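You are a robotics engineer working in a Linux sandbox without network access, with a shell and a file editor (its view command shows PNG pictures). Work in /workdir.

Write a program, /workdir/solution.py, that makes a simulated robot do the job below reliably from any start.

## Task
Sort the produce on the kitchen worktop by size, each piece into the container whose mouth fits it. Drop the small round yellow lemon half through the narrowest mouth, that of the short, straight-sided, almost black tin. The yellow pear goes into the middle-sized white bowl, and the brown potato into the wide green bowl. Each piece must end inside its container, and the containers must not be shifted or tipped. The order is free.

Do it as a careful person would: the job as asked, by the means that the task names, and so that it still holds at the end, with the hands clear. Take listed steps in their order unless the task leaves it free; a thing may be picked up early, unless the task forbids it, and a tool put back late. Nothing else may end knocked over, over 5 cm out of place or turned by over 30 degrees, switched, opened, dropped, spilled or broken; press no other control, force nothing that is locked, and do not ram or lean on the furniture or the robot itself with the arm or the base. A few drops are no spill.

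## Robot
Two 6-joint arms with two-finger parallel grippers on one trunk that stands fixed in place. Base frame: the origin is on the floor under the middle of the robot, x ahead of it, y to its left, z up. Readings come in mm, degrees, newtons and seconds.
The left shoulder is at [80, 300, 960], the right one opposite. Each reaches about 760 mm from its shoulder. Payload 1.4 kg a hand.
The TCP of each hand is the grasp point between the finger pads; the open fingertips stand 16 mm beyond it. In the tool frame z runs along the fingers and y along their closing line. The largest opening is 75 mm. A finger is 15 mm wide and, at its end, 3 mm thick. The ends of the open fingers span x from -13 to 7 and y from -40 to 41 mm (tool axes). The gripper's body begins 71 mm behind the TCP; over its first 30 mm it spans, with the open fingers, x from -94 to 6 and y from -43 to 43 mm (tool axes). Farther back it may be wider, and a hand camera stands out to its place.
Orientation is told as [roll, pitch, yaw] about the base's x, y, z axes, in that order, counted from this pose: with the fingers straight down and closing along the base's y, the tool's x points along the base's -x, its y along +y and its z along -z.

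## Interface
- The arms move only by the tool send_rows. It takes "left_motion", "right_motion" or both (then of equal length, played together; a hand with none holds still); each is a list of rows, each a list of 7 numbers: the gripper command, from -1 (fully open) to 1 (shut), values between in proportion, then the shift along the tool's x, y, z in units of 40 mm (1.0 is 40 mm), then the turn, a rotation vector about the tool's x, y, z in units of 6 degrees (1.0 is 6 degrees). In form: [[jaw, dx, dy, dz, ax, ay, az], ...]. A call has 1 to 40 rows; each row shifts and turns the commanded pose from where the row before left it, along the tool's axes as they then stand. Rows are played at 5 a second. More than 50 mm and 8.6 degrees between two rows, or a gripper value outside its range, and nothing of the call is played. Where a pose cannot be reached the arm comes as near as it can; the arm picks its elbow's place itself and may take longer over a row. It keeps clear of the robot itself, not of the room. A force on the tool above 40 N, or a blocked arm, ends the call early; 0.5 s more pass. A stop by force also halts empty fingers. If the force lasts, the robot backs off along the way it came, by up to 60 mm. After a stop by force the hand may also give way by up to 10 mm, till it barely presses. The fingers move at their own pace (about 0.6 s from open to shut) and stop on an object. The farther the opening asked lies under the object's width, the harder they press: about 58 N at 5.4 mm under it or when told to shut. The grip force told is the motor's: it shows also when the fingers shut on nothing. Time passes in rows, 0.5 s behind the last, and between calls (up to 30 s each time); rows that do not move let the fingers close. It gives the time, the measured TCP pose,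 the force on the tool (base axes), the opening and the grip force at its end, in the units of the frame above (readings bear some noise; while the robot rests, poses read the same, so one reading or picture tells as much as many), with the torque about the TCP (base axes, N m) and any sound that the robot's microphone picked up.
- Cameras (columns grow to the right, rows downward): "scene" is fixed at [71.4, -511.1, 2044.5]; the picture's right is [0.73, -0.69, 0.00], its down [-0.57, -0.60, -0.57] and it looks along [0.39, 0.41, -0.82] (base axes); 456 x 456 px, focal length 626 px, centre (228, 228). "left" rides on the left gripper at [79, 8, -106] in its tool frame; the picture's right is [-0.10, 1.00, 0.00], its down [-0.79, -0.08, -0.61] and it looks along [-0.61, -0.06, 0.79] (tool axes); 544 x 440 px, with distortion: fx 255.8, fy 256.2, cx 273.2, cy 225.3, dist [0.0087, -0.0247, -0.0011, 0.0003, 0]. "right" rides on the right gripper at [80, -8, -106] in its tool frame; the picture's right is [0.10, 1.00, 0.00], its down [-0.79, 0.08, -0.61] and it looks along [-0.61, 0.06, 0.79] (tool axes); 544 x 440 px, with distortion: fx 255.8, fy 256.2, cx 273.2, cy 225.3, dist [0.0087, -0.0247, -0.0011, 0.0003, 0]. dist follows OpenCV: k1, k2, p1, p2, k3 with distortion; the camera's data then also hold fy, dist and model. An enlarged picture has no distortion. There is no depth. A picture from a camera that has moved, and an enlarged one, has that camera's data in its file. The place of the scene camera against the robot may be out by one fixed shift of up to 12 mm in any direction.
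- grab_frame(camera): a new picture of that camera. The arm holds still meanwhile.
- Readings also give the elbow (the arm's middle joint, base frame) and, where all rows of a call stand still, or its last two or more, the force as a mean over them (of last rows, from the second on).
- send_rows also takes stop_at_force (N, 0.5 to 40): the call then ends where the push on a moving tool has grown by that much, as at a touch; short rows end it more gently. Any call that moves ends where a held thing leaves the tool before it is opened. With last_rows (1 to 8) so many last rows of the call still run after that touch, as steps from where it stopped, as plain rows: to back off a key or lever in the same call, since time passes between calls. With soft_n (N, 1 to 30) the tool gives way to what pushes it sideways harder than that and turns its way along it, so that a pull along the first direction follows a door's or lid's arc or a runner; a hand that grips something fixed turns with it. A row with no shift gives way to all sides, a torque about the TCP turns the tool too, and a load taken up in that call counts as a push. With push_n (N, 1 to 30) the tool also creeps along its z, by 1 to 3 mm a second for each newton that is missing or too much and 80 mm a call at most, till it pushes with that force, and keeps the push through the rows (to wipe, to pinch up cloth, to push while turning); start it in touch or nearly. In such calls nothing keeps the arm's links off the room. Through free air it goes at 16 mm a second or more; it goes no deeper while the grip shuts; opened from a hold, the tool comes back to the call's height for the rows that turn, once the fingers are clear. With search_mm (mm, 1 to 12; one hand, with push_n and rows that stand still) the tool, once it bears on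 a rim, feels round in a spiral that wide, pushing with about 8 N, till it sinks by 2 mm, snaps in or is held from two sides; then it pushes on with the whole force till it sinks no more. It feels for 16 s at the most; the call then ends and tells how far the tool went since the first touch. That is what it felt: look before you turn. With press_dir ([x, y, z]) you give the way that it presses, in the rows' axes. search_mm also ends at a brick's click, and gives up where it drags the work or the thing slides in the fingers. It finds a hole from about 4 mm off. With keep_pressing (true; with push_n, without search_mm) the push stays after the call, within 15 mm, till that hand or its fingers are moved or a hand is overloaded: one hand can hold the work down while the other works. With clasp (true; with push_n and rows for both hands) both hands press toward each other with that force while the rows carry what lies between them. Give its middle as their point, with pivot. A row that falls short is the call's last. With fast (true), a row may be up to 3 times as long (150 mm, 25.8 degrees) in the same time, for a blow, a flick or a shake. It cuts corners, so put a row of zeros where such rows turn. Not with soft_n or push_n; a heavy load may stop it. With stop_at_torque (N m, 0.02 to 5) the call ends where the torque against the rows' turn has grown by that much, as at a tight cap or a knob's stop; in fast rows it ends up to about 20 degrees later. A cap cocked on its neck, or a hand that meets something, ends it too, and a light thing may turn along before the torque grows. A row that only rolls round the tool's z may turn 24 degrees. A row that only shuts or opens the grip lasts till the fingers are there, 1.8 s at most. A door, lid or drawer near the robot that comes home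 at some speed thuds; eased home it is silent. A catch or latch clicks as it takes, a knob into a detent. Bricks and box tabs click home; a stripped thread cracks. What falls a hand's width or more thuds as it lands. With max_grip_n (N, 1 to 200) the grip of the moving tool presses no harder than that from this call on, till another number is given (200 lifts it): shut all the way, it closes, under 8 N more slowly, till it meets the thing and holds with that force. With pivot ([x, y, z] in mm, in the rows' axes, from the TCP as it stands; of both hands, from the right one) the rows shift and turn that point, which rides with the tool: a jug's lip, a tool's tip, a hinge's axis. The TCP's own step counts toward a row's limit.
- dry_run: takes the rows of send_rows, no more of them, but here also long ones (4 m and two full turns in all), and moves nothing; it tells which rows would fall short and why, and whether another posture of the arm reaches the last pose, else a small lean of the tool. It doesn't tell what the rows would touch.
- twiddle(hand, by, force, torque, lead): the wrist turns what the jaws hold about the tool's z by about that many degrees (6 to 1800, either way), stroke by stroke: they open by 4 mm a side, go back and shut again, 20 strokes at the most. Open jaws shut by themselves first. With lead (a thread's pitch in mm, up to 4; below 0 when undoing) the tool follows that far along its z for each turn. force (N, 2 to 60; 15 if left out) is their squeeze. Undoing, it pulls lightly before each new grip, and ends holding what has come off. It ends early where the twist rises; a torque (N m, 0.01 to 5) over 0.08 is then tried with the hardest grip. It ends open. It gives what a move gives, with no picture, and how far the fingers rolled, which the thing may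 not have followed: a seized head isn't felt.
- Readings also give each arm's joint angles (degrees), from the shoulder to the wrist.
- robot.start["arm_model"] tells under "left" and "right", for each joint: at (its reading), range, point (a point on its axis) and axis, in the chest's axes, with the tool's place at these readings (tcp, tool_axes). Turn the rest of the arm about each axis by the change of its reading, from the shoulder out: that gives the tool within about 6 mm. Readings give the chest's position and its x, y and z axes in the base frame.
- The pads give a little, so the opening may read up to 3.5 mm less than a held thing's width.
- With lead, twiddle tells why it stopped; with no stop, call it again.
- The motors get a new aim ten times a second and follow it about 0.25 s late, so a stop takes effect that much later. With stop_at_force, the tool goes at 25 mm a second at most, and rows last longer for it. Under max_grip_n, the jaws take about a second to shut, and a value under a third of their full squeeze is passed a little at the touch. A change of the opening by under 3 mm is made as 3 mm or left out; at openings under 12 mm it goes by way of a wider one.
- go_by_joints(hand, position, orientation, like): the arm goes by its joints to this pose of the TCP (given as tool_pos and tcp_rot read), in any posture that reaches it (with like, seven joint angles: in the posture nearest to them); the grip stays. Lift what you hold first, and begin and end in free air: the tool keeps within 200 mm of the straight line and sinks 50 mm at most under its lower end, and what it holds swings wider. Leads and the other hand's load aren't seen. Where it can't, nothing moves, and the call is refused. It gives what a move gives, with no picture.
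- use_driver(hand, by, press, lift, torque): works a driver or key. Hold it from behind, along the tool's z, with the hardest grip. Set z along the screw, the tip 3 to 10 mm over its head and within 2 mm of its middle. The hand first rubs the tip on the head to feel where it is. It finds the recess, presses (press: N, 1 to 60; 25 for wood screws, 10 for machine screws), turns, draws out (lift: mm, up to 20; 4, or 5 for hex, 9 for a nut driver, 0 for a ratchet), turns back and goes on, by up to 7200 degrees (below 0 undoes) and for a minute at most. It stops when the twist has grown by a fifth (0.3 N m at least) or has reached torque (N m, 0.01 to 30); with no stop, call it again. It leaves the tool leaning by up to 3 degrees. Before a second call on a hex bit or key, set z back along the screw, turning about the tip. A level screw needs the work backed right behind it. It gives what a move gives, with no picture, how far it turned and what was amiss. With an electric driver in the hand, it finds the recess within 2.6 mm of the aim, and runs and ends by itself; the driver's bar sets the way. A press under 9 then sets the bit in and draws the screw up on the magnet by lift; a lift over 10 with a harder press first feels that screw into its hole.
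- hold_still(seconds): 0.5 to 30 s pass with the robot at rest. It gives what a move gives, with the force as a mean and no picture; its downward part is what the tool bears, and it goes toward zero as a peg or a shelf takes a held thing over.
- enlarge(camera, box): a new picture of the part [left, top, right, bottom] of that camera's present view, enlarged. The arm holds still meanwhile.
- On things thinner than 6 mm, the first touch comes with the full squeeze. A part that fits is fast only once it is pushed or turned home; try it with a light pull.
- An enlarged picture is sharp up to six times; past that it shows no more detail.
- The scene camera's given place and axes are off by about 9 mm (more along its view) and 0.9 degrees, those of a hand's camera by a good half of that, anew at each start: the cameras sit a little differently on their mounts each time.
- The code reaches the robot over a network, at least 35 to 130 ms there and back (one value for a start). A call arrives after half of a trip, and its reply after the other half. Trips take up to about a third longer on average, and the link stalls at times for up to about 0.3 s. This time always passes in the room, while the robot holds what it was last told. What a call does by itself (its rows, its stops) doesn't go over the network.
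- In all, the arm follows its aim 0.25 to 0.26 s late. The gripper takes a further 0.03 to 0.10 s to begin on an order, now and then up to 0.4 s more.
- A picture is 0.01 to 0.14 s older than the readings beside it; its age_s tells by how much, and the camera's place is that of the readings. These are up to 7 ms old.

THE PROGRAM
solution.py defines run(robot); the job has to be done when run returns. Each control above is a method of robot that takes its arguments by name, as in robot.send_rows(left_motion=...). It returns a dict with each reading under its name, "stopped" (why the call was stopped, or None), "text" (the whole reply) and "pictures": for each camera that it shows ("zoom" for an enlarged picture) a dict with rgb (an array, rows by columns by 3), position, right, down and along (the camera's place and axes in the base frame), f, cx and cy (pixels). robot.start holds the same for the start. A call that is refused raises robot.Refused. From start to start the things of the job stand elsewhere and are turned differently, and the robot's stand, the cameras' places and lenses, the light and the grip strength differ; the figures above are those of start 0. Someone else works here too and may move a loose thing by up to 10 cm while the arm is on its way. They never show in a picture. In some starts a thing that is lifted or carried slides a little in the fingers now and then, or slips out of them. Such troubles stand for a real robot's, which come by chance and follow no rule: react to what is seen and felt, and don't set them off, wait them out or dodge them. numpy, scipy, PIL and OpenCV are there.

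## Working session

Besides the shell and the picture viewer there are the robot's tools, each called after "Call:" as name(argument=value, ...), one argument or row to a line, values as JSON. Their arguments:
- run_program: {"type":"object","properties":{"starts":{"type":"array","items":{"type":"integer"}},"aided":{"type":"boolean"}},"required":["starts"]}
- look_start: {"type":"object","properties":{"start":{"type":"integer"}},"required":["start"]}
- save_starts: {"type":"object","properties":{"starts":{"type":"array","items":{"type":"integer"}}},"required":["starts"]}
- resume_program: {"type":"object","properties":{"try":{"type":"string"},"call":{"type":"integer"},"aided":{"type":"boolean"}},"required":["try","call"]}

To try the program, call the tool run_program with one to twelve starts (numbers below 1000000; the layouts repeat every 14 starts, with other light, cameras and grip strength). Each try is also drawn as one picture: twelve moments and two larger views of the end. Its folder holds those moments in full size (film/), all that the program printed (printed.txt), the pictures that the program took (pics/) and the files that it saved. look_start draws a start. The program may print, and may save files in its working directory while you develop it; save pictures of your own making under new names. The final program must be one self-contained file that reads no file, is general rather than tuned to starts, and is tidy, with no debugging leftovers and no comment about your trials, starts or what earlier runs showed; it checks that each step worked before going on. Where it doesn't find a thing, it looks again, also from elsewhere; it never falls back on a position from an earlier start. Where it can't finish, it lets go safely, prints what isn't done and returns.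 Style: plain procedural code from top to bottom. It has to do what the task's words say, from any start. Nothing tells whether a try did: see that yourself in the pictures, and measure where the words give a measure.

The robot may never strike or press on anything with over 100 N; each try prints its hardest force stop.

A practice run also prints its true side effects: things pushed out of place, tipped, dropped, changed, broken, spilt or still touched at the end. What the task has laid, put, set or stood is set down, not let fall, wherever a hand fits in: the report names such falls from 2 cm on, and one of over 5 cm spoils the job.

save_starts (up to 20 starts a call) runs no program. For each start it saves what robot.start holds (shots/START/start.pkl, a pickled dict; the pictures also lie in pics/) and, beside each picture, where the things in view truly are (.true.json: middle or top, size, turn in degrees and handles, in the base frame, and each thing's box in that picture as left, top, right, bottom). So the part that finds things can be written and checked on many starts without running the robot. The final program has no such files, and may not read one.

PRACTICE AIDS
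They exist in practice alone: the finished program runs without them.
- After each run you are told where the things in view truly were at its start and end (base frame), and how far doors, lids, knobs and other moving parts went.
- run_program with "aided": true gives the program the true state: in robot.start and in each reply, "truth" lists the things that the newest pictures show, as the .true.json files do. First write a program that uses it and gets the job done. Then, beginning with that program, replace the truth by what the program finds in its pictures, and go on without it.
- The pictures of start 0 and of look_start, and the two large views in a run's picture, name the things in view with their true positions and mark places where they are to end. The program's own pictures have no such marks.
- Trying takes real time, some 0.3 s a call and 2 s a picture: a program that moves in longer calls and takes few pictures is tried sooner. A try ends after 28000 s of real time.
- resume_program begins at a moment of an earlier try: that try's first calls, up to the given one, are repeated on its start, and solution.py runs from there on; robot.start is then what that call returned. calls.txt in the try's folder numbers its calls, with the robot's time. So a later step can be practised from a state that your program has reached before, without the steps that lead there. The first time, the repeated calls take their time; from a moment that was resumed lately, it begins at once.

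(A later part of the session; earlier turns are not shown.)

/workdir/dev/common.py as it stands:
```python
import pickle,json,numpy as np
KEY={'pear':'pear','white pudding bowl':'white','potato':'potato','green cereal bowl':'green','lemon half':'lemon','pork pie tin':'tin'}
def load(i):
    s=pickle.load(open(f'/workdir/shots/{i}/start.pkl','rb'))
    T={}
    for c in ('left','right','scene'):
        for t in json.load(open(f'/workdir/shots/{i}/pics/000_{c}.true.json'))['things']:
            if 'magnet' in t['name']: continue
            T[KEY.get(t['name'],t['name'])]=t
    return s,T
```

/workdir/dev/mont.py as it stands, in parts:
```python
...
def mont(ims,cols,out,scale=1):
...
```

```bash
cd /workdir; cat > dev/arm.py <<'E'
import numpy as np, pickle
from scipy.spatial.transform import Rotation as Rot
R0=np.diag([-1.,1,-1])
HIP={'left':np.array([60.,300,960]),'right':np.array([60.,-300,960])}
UP,FORE,BEND,WR,TOOL=264.,np.hypot(245,60),np.degrees(np.arctan2(60,245)),74.,np.array([44,0,166.3])
def rmat(rpy): return Rot.from_euler('xyz',rpy,degrees=True).as_matrix()@R0
def orient(az,tilt,roll=0,lean=0):
    return Rot.from_euler('ZYXZ',[az,-tilt,lean,roll],degrees=True).as_matrix()@R0
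def fk(h,q):
    az,sh,el,wr,lean,roll=q
    a,b,c=np.radians([sh,sh+el-BEND,sh+el+wr])
    r=20+UP*np.sin(a)+FORE*np.sin(b)+WR*np.sin(c); z=UP*np.cos(a)+FORE*np.cos(b)+WR*np.cos(c)
    R=orient(az,180-(sh+el+wr),roll,lean)
    return HIP[h]+[r*np.cos(np.radians(az)),r*np.sin(np.radians(az)),z]+R@TOOL,R
def ik(h,p,R):
    w=p-R@TOOL-HIP[h]
    az=np.degrees(np.arctan2(w[1],w[0]))
    nt,lean,roll=Rot.from_matrix(Rot.from_euler('z',-az,degrees=True).as_matrix()@R@R0).as_euler('YXZ',degrees=True)
    t=np.radians(-nt)
    r=np.hypot(w[0],w[1])-20-WR*np.sin(t); z=w[2]+WR*np.cos(t); d=np.hypot(r,z)
    if d>UP+FORE-1.5 or d<120: return None
    sh=np.degrees(np.arctan2(r,z)-np.arccos((UP**2+d*d-FORE**2)/(2*UP*d)))
    el=np.degrees(np.arccos((d*d-UP**2-FORE**2)/(2*UP*FORE)))+BEND
    wr=180+nt-sh-el
    if abs(wr)>86.5 or abs(roll)>115 or abs(lean)>85: return None
    return np.array([az,sh,el,wr,lean,roll])
def azim(h,p): return np.degrees(np.arctan2(p[1]-HIP[h][1],p[0]-HIP[h][0]))
def line(p,R,p1,R1,step=30,ang=6):
    rv=Rot.from_matrix(R.T@R1).as_rotvec()
    n=int(max(1,np.ceil(np.linalg.norm(p1-p)/step),np.ceil(np.degrees(np.linalg.norm(rv))/ang)))
    return [(p+(p1-p)*i/n,R@Rot.from_rotvec(rv*i/n).as_matrix()) for i in range(1,n+1)]
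def to_rows(p,R,path,jaw):
    out=[]
    for p1,R1 in path:
        out.append([float(jaw),*(R.T@(p1-p)/40).tolist(),*(Rot.from_matrix(R.T@R1).as_rotvec(degrees=True)/6).tolist()]); p,R=p1,R1
    return out
class D:
    def __init__(s,robot):
        s.robot=robot; s.log=[]; s.r=robot.start
        s.cmd={h:s.pose(h) for h in HIP}; s.jaw={h:-1 for h in HIP}
        s.T={}; s.tr(robot.start)
    def tr(s,r):
        for t in r.get('truth',[]): s.T[t['name'].split()[0]]=t
    def c(s,n): return np.array(s.T[n]['centre'])
    def pose(s,h): return np.array(s.r[h+'_tool_pos']),rmat(s.r[h+'_tcp_rot'])
    def go(s,h,p,R,step=30,still=0,**kw):
        p=np.array(p,float); path=line(*s.cmd[h],p,R,step)
        for a in path: assert ik(h,*a) is not None,('unreachable',a[0],p)
        path+=[path[-1]]*still
        r=s.r=s.robot.send_rows(**{h+'_motion':to_rows(*s.cmd[h],path,s.jaw[h])},**kw)
        s.cmd[h]=(p,R); pm,Rm=s.pose(h)
        print('go',h,r['t'],np.round(p),'lag',np.round(pm-p,1),np.round(Rot.from_matrix(R.T@Rm).as_rotvec(degrees=True),1),'F',r[h+'_force'],'w',r[h+'_gripper_width'],r[h+'_finger_force'],r['stopped'] or '',[l for l in r['text'].split('\n') if 'reach' in l or 'sound' in l or 'heard' in l] or '')
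        if r['stopped']: s.cmd[h]=(pm,Rm)
        s.log.append(('go',h,p,R,r)); s.tr(r); return r
    def pic(s,c,box=None,tag=''):
        r=s.robot.grab_frame(camera=c) if box is None else s.robot.enlarge(camera=c,box=[int(b) for b in box])
        s.tr(r); s.log.append(('pic',c,tag,s.r,r)); return list(r['pictures'].values())[0]
    def zoom(s,c,pic,P,half,tag=''):
        d=np.array(P)-pic['position']; z=d@pic['along']; H,W=pic['rgb'].shape[:2]
        u=pic['cx']+pic['f']*(d@pic['right'])/z; v=pic['cy']+pic['f']*(d@pic['down'])/z
        b=min(H/2,half*pic['f']/z); a=b*W/H
        u=np.clip(u,a,W-a); v=np.clip(v,b,H-b)
        return s.pic(c,[u-a,v-b,u+a,v+b],tag)
    def save(s): pickle.dump((s.robot.start,s.log),open('log.pkl','wb'))
E
cat > dev/e2.py <<'E'
def run(robot):
    d=D(robot)
    try:
        sc=robot.start['pictures']['scene']
        for n in ('pear','lemon','potato','pork','white','green'): d.zoom('scene',sc,d.c(n),100,n)
        for h,n,m in (('right','lemon','pork'),('right','pear','white'),('left','potato','green')):
            p,R=d.cmd[h]
            if p[2]<950: d.go(h,[p[0]-10,p[1],995],R)
            c=d.c(n); az=azim(h,c)
            for tilt,back,up in ((25,150,0),(35,200,20),(48,120,0),(48,70,0)):
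                R=orient(az,tilt); 
                if ik(h,c-R[:,2]*back+[0,0,up],R) is None: print('skip',tilt,back); continue
                d.go(h,c-R[:,2]*back+[0,0,up],R); pic=d.pic(h,tag=n)
            d.zoom(h,pic,c,60,n)
            d.go(h,c-R[:,2]*120+[0,0,40],R)
            c=d.c(m); az=azim(h,c)
            for tilt,back,up in ((55,200,20),(65,110,50),(75,30,70)):
                R=orient(az,tilt); 
                if n=='pear': up+=70
                if ik(h,c-R[:,2]*back+[0,0,up],R) is None: print('skip',tilt,back); continue
                if back==30: up+=60
                if ik(h,c-R[:,2]*back+[0,0,up],R) is None: print('skip',tilt,back); continue
                d.go(h,c-R[:,2]*back+[0,0,up],R); pic=d.pic(h,tag=m)
            R=orient(az,55); d.go(h,c-R[:,2]*260+[0,0,40],R)
            if n!='lemon': d.go(h,[400,HIP[h][1],1080],orient(0,30))
    finally: d.save()
E
cat dev/arm.py dev/e2.py > solution.py; python3 -c "
import sys; sys.path.insert(0,'dev')
from common import *; from arm import *
s,log=pickle.load(open('runs/005_start0/log.pkl','rb'))
for l in log[6:]:
    if l[0]=='go':
        h=l[1];r=l[-1]; q=ik(h,np.array(r[h+'_tool_pos']),rmat(r[h+'_tcp_rot'])); print(h,q if q is None else np.round(q,1),r[h+'_joint angles'], q is None or np.round(fk(h,q)[0]-r[h+'_tool_pos'],2))
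"
```

```text
right None [3.7, 25.0, 0.0, 63.1, 87.2, 90.1, 0.3] TrueTraceback (most recent call last):
  File "<string>", line 7, in <module>
    h=l[1];r=l[-1]; q=ik(h,np.array(r[h+'_tool_pos']),rmat(r[h+'_tcp_rot'])); print(h,q if q is None else np.round(q,1),r[h+'_joint angles'], q is None or np.round(fk(h,q)[0]-r[h+'_tool_pos'],2))
                                                                                                                                                                    ~~^^^^^
  File "/workdir/dev/arm.py", line 13, in fk
    R=orient(az,180-(sh+el+wr),roll,lean)
  File "/workdir/dev/arm.py", line 8, in orient
    return Rot.from_euler('ZYXZ',[az,-tilt,lean,roll],degrees=True).as_matrix()@R0
           ~~~~~~~~~~~~~~^^^^^^^^^^^^^^^^^^^^^^^^^^^^^^^^^^^^^^^^^^
  File "scipy/spatial/transform/_rotation.pyx", line 1413, in scipy.spatial.transform._rotation.Rotation.from_euler
ValueError: Expected axis specification to be a non-empty string of upto 3 characters, got ZYXZ
```

Call:
run_program(
  starts=[0],
  aided=true,
)

```text
start 0: the program crashed; ended at 2 s after 7 calls; force stops 0; side effects: none; picture: runs/006_start0/film.png
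truly, at the start (base frame, mm): pear middle [604.0, -17.0, 963.0], turned 3.0 degrees; white pudding bowl middle [725.0, -21.0, 947.0], turned 3.0 degrees; potato middle [597.0, 123.0, 940.0], turned 3.0 degrees; green cereal bowl middle [706.0, 138.0, 944.0], turned 3.0 degrees; lemon half middle [612.0, -157.0, 930.0], turned 3.0 degrees; pork pie tin middle [731.0, -151.0, 944.0], turned 3.0 degrees; desert magnet middle [447.0, 213.0, 709.0], turned -87.0 degrees; harbour magnet middle [476.0, -345.0, 699.0], turned -87.0 degrees; forest magnet middle [472.0, -266.0, 645.0], turned -87.0 degrees; vineyard magnet middle [440.0, 342.0, 636.0], turned -87.0 degrees; zoo magnet middle [476.0, -344.0, 623.0], turned -87.0 degrees; castle magnet middle [481.0, -433.0, 655.0], turned -87.0 degrees; highlands magnet middle [485.0, -511.0, 708.0], turned -87.0 degrees; small glass board middle [618.0, 484.0, 911.0], turned 3.0 degrees; safari magnet middle [450.0, 151.0, 614.0], turned -87.0 degrees; glacier magnet middle [457.0, 27.0, 739.0], turned -87.0 degrees
truly, at the end (base frame, mm): pear middle [604.0, -17.0, 963.0], turned 3.0 degrees; white pudding bowl middle [725.0, -21.0, 947.0], turned 3.0 degrees; potato middle [597.0, 123.0, 940.0], turned 3.0 degrees; green cereal bowl middle [706.0, 138.0, 944.0], turned 3.0 degrees; lemon half middle [612.0, -157.0, 930.0], turned 3.0 degrees; pork pie tin middle [731.0, -151.0, 944.0], turned 3.0 degrees; desert magnet middle [447.0, 213.0, 709.0], turned -87.0 degrees; vineyard magnet middle [440.0, 342.0, 636.0], turned -87.0 degrees; small glass board middle [618.0, 484.0, 911.0], turned 3.0 degrees; harbour magnet middle [476.0, -345.0, 699.0], turned -87.0 degrees; safari magnet middle [450.0, 151.0, 614.0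], turned -87.0 degrees; glacier magnet middle [457.0, 27.0, 739.0], turned -87.0 degrees; forest magnet middle [472.0, -266.0, 645.0], turned -87.0 degrees; river magnet middle [438.0, 380.0, 541.0], turned -87.0 degrees; highlands magnet middle [485.0, -511.0, 708.0], turned -87.0 degrees; reef magnet middle [456.0, 37.0, 644.0], turned -87.0 degrees
go right 2.4 [ 387. -303.  995.] lag [-0.2  0.  -6.6] [-0.   1.   0.1] F [-1.4, 0.2, -2.6] w 75.0 0.0  
Traceback (most recent call last):
  File "solution.py", line 75, in run
    R=orient(az,tilt);
  File "solution.py", line 8, in orient
    return Rot.from_euler('ZYXZ',[az,-tilt,lean,roll],degrees=True).as_matrix()@R0
           ~~~~~~~~~~~~~~^^^^^^^^^^^^^^^^^^^^^^^^^^^^^^^^^^^^^^^^^^
  File "scipy/spatial/transform/_rotation.pyx", line 1413, in scipy.spatial.transform._rotation.Rotation.from_euler
ValueError: Expected axis specification to be a non-empty string of upto 3 characters, got ZYXZ
```

```bash
cd /workdir; sed -i "s/    return Rot.from_euler('ZYXZ'.*/    return (Rot.from_euler('z',az,degrees=True)*Rot.from_euler('YXZ',[-tilt,lean,roll],degrees=True)).as_matrix()@R0/" dev/arm.py
cat dev/arm.py dev/e2.py > solution.py; python3 -c "
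import sys; sys.path.insert(0,'dev')
from common import *; from arm import *
s,log=pickle.load(open('runs/005_start0/log.pkl','rb'))
for l in log[6:]:
    if l[0]=='go':
        h=l[1];r=l[-1]; q=ik(h,np.array(r[h+'_tool_pos']),rmat(r[h+'_tcp_rot'])); print(h,q if q is None else np.round(q,1),r[h+'_joint angles'], q is None or np.round(fk(h,q)[0]-r[h+'_tool_pos'],2))
s,T=load(0)
for h,n,m in (('right','lemon','tin'),('right','pear','white'),('left','potato','green')):
    c=np.array(T[n]['centre']); az=azim(h,c)
    for tilt,back,up in ((25,150,0),(35,200,20),(48,120,0),(48,70,0)):
        R=orient(az,tilt);p=c-R[:,2]*back+[0,0,up]; print(n,np.round(p),ik(h,p,R) is not None)
    c=np.array(T[m]['centre']); az=azim(h,c)
    for tilt,back,up in ((55,200,20),(65,110,50),(75,30,130),(55,260,40)):
        R=orient(az,tilt);p=c-R[:,2]*back+[0,0,up+70*(n=='pear')]; print(m,np.round(p),ik(h,p,R) is not None)
"
```

```text
right None [3.7, 25.0, 0.0, 63.1, 87.2, 90.1, 0.3] True
right [10.8 18.2 80.1 63.5  2.2  1.1] [10.8, 18.2, 0.0, 80.1, 63.5, 87.8, -1.2] [-0.  0.  0.]
right [  2.   15.4 101.   39.9   0.8   1.5] [2.0, 15.4, 0.0, 101.0, 39.8, 89.1, -1.5] [-0.  0.  0.]
right [  2.6  19.2 104.5  31.8   0.7   0.8] [2.6, 19.1, 0.0, 104.5, 31.7, 89.3, -0.8] [0. 0. 0.]
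right [  2.6  -1.1 102.7  44.3   0.6   0.8] [2.6, -1.1, 0.0, 102.6, 44.3, 89.4, -0.7] [-0.  0.  0.]
left None [4.3, 26.0, 0.0, 63.3, 87.5, 90.2, 0.7] True
left [-8.5 19.2 96.2 47.5  1.2  4.5] [8.5, 19.2, 0.0, 96.2, 47.4, 91.2, 4.5] [ 0. -0.  0.]
left [-10.1  18.7 102.1  40.3   5.7  11.9] [10.1, 18.7, 0.0, 102.1, 40.3, 95.6, 11.9] [ 0. -0. -0.]
lemon [ 551. -173. 1066.] False
lemon [ 501. -186. 1114.] True
lemon [ 526. -179. 1010.] True
lemon [ 562. -170.  977.] True
tin [ 571. -187. 1079.] True
tin [ 634. -173. 1040.] True
tin [ 703. -157. 1082.] True
tin [ 523. -197. 1133.] True
pear [ 548.  -46. 1099.] False
pear [ 502.  -70. 1147.] False
pear [ 525.  -58. 1043.] True
pear [ 558.  -41. 1010.] True
white [ 574.  -84. 1152.] False
white [ 633.  -60. 1113.] True
white [ 698.  -32. 1155.] False
white [ 529. -103. 1206.] False
potato [ 537.  143. 1076.] False
potato [ 488.  159. 1124.] True
potato [ 512.  151. 1020.] True
potato [548. 139. 987.] True
green [ 547.  178. 1079.] True
green [ 609.  162. 1040.] True
green [ 678.  145. 1082.] True
green [ 499.  190. 1133.] True
```

```bash
cd /workdir; cat > dev/e2.py <<'E'
def run(robot):
    d=D(robot)
    def at(h,c,tilt,back,up):
        az=azim(h,c); p=c-orient(az,tilt)[:,2]*back+[0,0,up]
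        while ik(h,p+[3,0,3],orient(az,tilt)) is None and tilt<100: tilt+=2
        d.go(h,p,orient(az,tilt)); print('   tilt',tilt)
    try:
        sc=robot.start['pictures']['scene']
        for n in ('pear','lemon','potato','pork','white','green'): d.zoom('scene',sc,d.c(n),100,n)
        for h,n,m in (('right','lemon','pork'),('right','pear','white'),('left','potato','green')):
            if d.c('pear')[1]<-300: h='right'
            p,R=d.cmd[h]
            if p[2]<950: d.go(h,[p[0]-10,p[1],995],R)
            d.go(h,[p[0],p[1],1070],orient(azim(h,p),30)) if p[2]<1000 else 0
            c=d.c(n)
            for tilt,back,up in ((35,200,20),(25,130,0),(48,120,0),(48,70,0)):
                at(h,c,tilt,back,up); pic=d.pic(h,tag=n)
            d.zoom(h,pic,c,60,n)
            at(h,c,48,120,40)
            c=d.c(m)
            for tilt,back,up in ((55,200,20),(65,110,50),(75,30,100)):
                at(h,c,tilt,back,up+50*(n=='pear')); pic=d.pic(h,tag=m)
            at(h,c,55,260,40)
            if n!='lemon': d.go(h,[400,HIP[h][1],1100],orient(0,35))
    finally: d.save()
E
cat dev/arm.py dev/e2.py > solution.py
```

```text
(no output)
```

Call:
run_program(
  starts=[0,1],
  aided=true,
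)

```text
start 0: the program ran to its end; ended at 53 s after 63 calls; force stops 0; side effects: none; picture: runs/007_start0/film.png
truly, at the start (base frame, mm): pear middle [604.0, -17.0, 963.0], turned 3.0 degrees; white pudding bowl middle [725.0, -21.0, 947.0], turned 3.0 degrees; potato middle [597.0, 123.0, 940.0], turned 3.0 degrees; green cereal bowl middle [706.0, 138.0, 944.0], turned 3.0 degrees; lemon half middle [612.0, -157.0, 930.0], turned 3.0 degrees; pork pie tin middle [731.0, -151.0, 944.0], turned 3.0 degrees; desert magnet middle [447.0, 213.0, 709.0], turned -87.0 degrees; harbour magnet middle [476.0, -345.0, 699.0], turned -87.0 degrees; forest magnet middle [472.0, -266.0, 645.0], turned -87.0 degrees; vineyard magnet middle [440.0, 342.0, 636.0], turned -87.0 degrees; zoo magnet middle [476.0, -344.0, 623.0], turned -87.0 degrees; castle magnet middle [481.0, -433.0, 655.0], turned -87.0 degrees; highlands magnet middle [485.0, -511.0, 708.0], turned -87.0 degrees; small glass board middle [618.0, 484.0, 911.0], turned 3.0 degrees; safari magnet middle [450.0, 151.0, 614.0], turned -87.0 degrees; glacier magnet middle [457.0, 27.0, 739.0], turned -87.0 degrees
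truly, at the end (base frame, mm): pear middle [604.0, -17.0, 963.0], turned 3.0 degrees; white pudding bowl middle [725.0, -21.0, 947.0], turned 3.0 degrees; potato middle [597.0, 123.0, 940.0], turned 3.0 degrees; green cereal bowl middle [706.0, 138.0, 944.0], turned 3.0 degrees; lemon half middle [612.0, -157.0, 930.0], turned 3.0 degrees; pork pie tin middle [731.0, -151.0, 944.0], turned 3.0 degrees; small glass board middle [618.0, 484.0, 911.0], turned 3.0 degrees; desert magnet middle [447.0, 213.0, 709.0], turned -87.0 degrees; harbour magnet middle [476.0, -345.0, 699.0], turned -87.0 degrees; large glass board middle [644.0, -5.0, 911.0], turned 3.0 degrees
 0.2] w 75.0 0.0  
   tilt 55
go right 19.6 [ 502.  -70. 1147.] lag [ 0.9 -1.6  4. ] [-0.  -0.8  0.3] F [-7.4, -5.1, -7.8] w 75.0 0.0  
   tilt 47
go right 21.0 [ 555.  -42. 1081.] lag [-1.2 -3.4  2.1] [-0.   0.1  0.3] F [-10.5, -5.1, -5.5] w 75.0 0.0  
   tilt 47
go right 22.2 [ 525.  -58. 1043.] lag [ 2.7  0.4 -3.3] [0.1 0.6 0.3] F [8.6, 3.3, 4.0] w 75.0 0.1  
   tilt 48
go right 23.4 [ 558.  -41. 1010.] lag [-2.9 -3.2 -0.1] [0.1 0.6 0.3] F [-8.6, -5.0, -2.7] w 75.0 0.1  
   tilt 48
go right 25.0 [ 525.  -58. 1083.] lag [ 3.  -0.4 -7.9] [0.1 0.6 0.3] F [-4.2, -2.4, -4.8] w 75.0 0.0  
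   tilt 48
go right 26.2 [ 574.  -84. 1132.] lag [-1.5  1.   2.6] [ 0.  -0.4 -0.1] F [-9.9, -3.3, -7.4] w 75.0 0.1  
   tilt 55
go right 27.6 [ 633.  -60. 1093.] lag [-1.5  0.2  8.2] [ 0.  -0.4 -0.2] F [5.9, 2.8, 4.3] w 75.0 0.0  
   tilt 65
go right 29.0 [ 698.  -32. 1105.] lag [-2.6 -0.8  4.4] [ 0.1  0.2 -0.1] F [-11.7, -4.8, -3.7] w 75.0 0.1  
   tilt 77
go right 31.3 [ 529. -103. 1136.] lag [ 4.6  3.3 -2.4] [-0.2 -0.2 -0.1] F [6.7, 2.9, 5.6] w 75.0 0.1  
   tilt 55
go right 33.5 [ 400. -300. 1100.] lag [ 4.4  1.5 -0.2] [ 0.1 -0.1  0.1] F [0.0, -0.1, -1.9] w 75.0 0.1  
go left 35.0 [387. 300. 995.] lag [-0.7 -0.6 -4.9] [-0.   0.9  0.1] F [-5.2, 0.8, -3.2] w 75.0 0.0  
go left 36.7 [ 397.  300. 1070.] lag [ 0.9  0.  -0.7] [-0.   0.4  0.1] F [5.9, -0.9, 4.6] w 75.0 0.0  
go left 38.7 [ 488.  159. 1124.] lag [0.2 2.6 2.7] [-0.1 -0.5 -0.2] F [5.9, -2.9, 5.6] w 75.0 0.1  
   tilt 35
go left 40.1 [ 545.  140. 1058.] lag [-2.   2.5  4.7] [-0.1 -0.5 -0.1] F [-0.8, 0.1, 0.8] w 75.0 0.1  
   tilt 35
go left 41.6 [ 512.  151. 1020.] lag [ 0.7  0.2 -2.8] [-0.1  0.8  0. ] F [8.3, -1.8, 1.7] w 75.0 0.0  
   tilt 48
go left 42.9 [548. 139. 987.] lag [-4.7  2.1 -1.4] [-0.1  0.8  0. ] F [-7.2, 1.9, -2.7] w 75.0 0.0  
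   tilt 48
go left 44.5 [ 512.  151. 1060.] lag [ 1.5  1.  -6.6] [-0.1  0.5 -0.1] F [0.0, -0.8, -1.3] w 75.0 0.2  
   tilt 48
go left 45.6 [ 547.  178. 1079.] lag [-2.7 -0.4 -3.7] [-0.   0.6  0.1] F [-1.7, -0.9, -2.1] w 75.0 0.1  
   tilt 55
go left 47.1 [ 609.  162. 1040.] lag [-1.1 -0.8  6.4] [-0.  -0.6  0.2] F [3.8, -1.5, 2.6] w 75.0 0.0  
   tilt 65
go left 48.5 [ 678.  145. 1052.] lag [-4.8 -0.   1. ] [0.  0.4 0.1] F [-9.5, 2.2, -2.4] w 75.0 0.1  
   tilt 75
go left 50.7 [ 499.  190. 1133.] lag [ 1.6 -1.2 -6. ] [0.2 0.5 0.1] F [2.7, -0.9, 0.5] w 75.0 0.0  
   tilt 55
go left 52.6 [ 400.  300. 1100.] lag [ 0.7 -0.8 -1. ] [-0.1  0.1 -0.1] F [-3.1, -1.1, -3.0] w 75.0 0.1

start 1: the program ran to its end; ended at 45 s after 60 calls; force stops 0; side effects: none; picture: runs/007_start1/film.png
truly, at the start (base frame, mm): pear middle [454.0, -446.0, 974.0], turned -43.0 degrees; white pudding bowl middle [535.0, -535.0, 958.0], turned -43.0 degrees; potato middle [550.0, -344.0, 951.0], turned -43.0 degrees; green cereal bowl middle [637.0, -412.0, 956.0], turned -43.0 degrees; lemon half middle [358.0, -548.0, 941.0], turned -43.0 degrees; pork pie tin middle [446.0, -630.0, 955.0], turned -43.0 degrees; harbour magnet middle [129.0, -581.0, 710.0], turned -133.0 degrees; forest magnet middle [183.0, -523.0, 656.0], turned -133.0 degrees; large glass board middle [490.0, -466.0, 922.0], turned -43.0 degrees; highlands magnet middle [15.0, -702.0, 719.0], turned -133.0 degrees; castle magnet middle [69.0, -645.0, 666.0], turned -133.0 degrees; zoo magnet middle [129.0, -581.0, 634.0], turned -133.0 degrees; glacier magnet middle [384.0, -309.0, 750.0], turned -133.0 degrees; fjord magnet middle [183.0, -523.0, 580.0], turned -133.0 degrees; islands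 magnet middle [13.0, -704.0, 644.0], turned -133.0 degrees; moors magnet middle [70.0, -644.0, 590.0], turned -133.0 degrees
truly, at the end (base frame, mm): pear middle [454.0, -446.0, 974.0], turned -43.0 degrees; white pudding bowl middle [535.0, -535.0, 958.0], turned -43.0 degrees; potato middle [550.0, -344.0, 951.0], turned -43.0 degrees; green cereal bowl middle [637.0, -412.0, 956.0], turned -43.0 degrees; lemon half middle [325.0, -503.0, 941.0], turned -43.0 degrees; pork pie tin middle [446.0, -630.0, 955.0], turned -43.0 degrees; large glass board middle [490.0, -466.0, 922.0], turned -43.0 degrees; desert magnet middle [511.0, -174.0, 720.0], turned -133.0 degrees
424. -611. 1063.] lag [-2.4  2.6 -1.6] [-0.3  0.5 -0.2] F [-1.6, 1.2, 0.1] w 75.0 0.0  
   tilt 75
go right 16.4 [ 284. -492. 1144.] lag [ 0.2 -0.4 -2.4] [-0.   0.4 -0. ] F [-2.3, 1.9, -6.1] w 75.0 0.1  
   tilt 55
go right 18.2 [ 346. -406. 1158.] lag [-0.8 -0.8 -0.4] [ 0.  -0.3  0.3] F [-3.5, 1.3, -7.2] w 75.0 0.0  
   tilt 35
go right 19.5 [ 402. -427. 1092.] lag [-3.5  0.8  1.2] [0.1 0.  0.2] F [-5.4, 1.5, -5.8] w 75.0 0.0  
   tilt 25
go right 21.0 [ 370. -415. 1054.] lag [0.6 0.  0.2] [ 0.   0.2 -0.1] F [2.9, -3.1, 4.4] w 75.0 0.0  
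   tilt 48
go right 22.1 [ 405. -428. 1021.] lag [-0.5  0.1  4.1] [-0.  -0.4 -0. ] F [0.1, -0.1, 1.4] w 75.0 0.1  
   tilt 48
go right 23.5 [ 370. -415. 1094.] lag [ 1.6 -0.3 -5. ] [-0.   0.4 -0. ] F [-1.9, 0.2, -3.9] w 75.0 0.0  
   tilt 48
go right 24.7 [ 388. -462. 1143.] lag [-3.1  2.3 -2.7] [-0.2  0.4 -0.1] F [-2.2, 3.7, -5.3] w 75.0 0.1  
   tilt 55
go right 26.0 [ 446. -491. 1104.] lag [-1.6  1.7  4.8] [-0.3 -0.5 -0.2] F [0.7, -0.3, 3.8] w 75.0 0.0  
   tilt 65
go right 27.3 [ 509. -522. 1116.] lag [-2.4  2.7 -2.1] [-0.4  0.5 -0.1] F [-6.4, 2.5, -4.0] w 75.0 0.0  
   tilt 75
go right 29.5 [ 344. -441. 1147.] lag [ 0.6  0.1 -3.1] [-0.2  0.2 -0. ] F [-1.9, 2.2, -5.1] w 75.0 0.1  
   tilt 55
go right 31.3 [ 400. -300. 1100.] lag [-1.2 -1.3  0. ] [ 0.1 -0.4  0.2] F [-4.8, -0.5, -6.3] w 75.0 0.1  
go right 32.7 [ 436. -334. 1135.] lag [0.1 1.7 1.8] [-0.  -0.3 -0.2] F [3.5, -1.3, 4.9] w 75.0 0.0  
   tilt 35
go right 34.2 [ 495. -339. 1069.] lag [-0.5  1.5  2.9] [ 0.  -0.6 -0.2] F [-10.4, 1.3, -7.1] w 75.0 0.0  
   tilt 25
go right 35.8 [ 461. -336. 1031.] lag [ 1.   1.2 -1.2] [-0.3  0.6 -0.1] F [5.7, -0.8, 2.7] w 75.0 0.1  
   tilt 48
go right 36.9 [ 498. -339.  998.] lag [-5.   1.6 -2. ] [-0.3  0.9 -0.1] F [-4.4, 0.5, -2.4] w 75.0 0.0  
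   tilt 48
go right 38.3 [ 461. -336. 1071.] lag [ 0.   1.2 -5.3] [-0.3  0.7 -0.1] F [0.1, -0.1, -2.7] w 75.0 0.1  
   tilt 48
go right 39.3 [ 476. -381. 1091.] lag [-0.6  2.1 -5.8] [-0.3  1.1 -0.2] F [0.8, 0.4, -0.5] w 75.0 0.0  
   tilt 55
go right 40.6 [ 539. -393. 1052.] lag [-1.4  1.9  6.1] [-0.3 -0.5 -0.1] F [-0.6, 1.5, 3.3] w 75.0 0.0  
   tilt 65
go right 41.9 [ 609. -406. 1064.] lag [-2.5  2.7  0.5] [-0.4  0.4 -0.1] F [-7.6, 1.1, -2.9] w 75.0 0.1  
   tilt 75
go right 44.0 [ 428. -371. 1145.] lag [ 2.3 -0.1 -5.1] [-0.2  0.4 -0. ] F [-1.3, 1.2, -4.2] w 75.0 0.0  
   tilt 55
go right 45.4 [ 400. -300. 1100.] lag [-0.6 -2.9  0.3] [ 0.1 -0.6  0. ] F [-2.5, -1.6, -1.9] w 75.0 0.0
```

```bash
cd /workdir; python3 -c "
import sys; sys.path.insert(0,'dev')
from common import *; from mont import mont
s,log=pickle.load(open('runs/007_start0/log.pkl','rb'))
P=[(l[1],l[2],list(l[4]['pictures'].values())[0]['rgb']) for l in log if l[0]=='pic']
mont([p[2] for p in P[:6]],3,'dev/v.png')
mont([p[2][::-1,::-1] for p in P[6:14]],4,'dev/v2.png',.75)
mont([P[i][2][::-1,::-1] for i in (14,16,17,18,22,24,25,26)],4,'dev/v3.png',.75)
"
```

```text
(no output)
```

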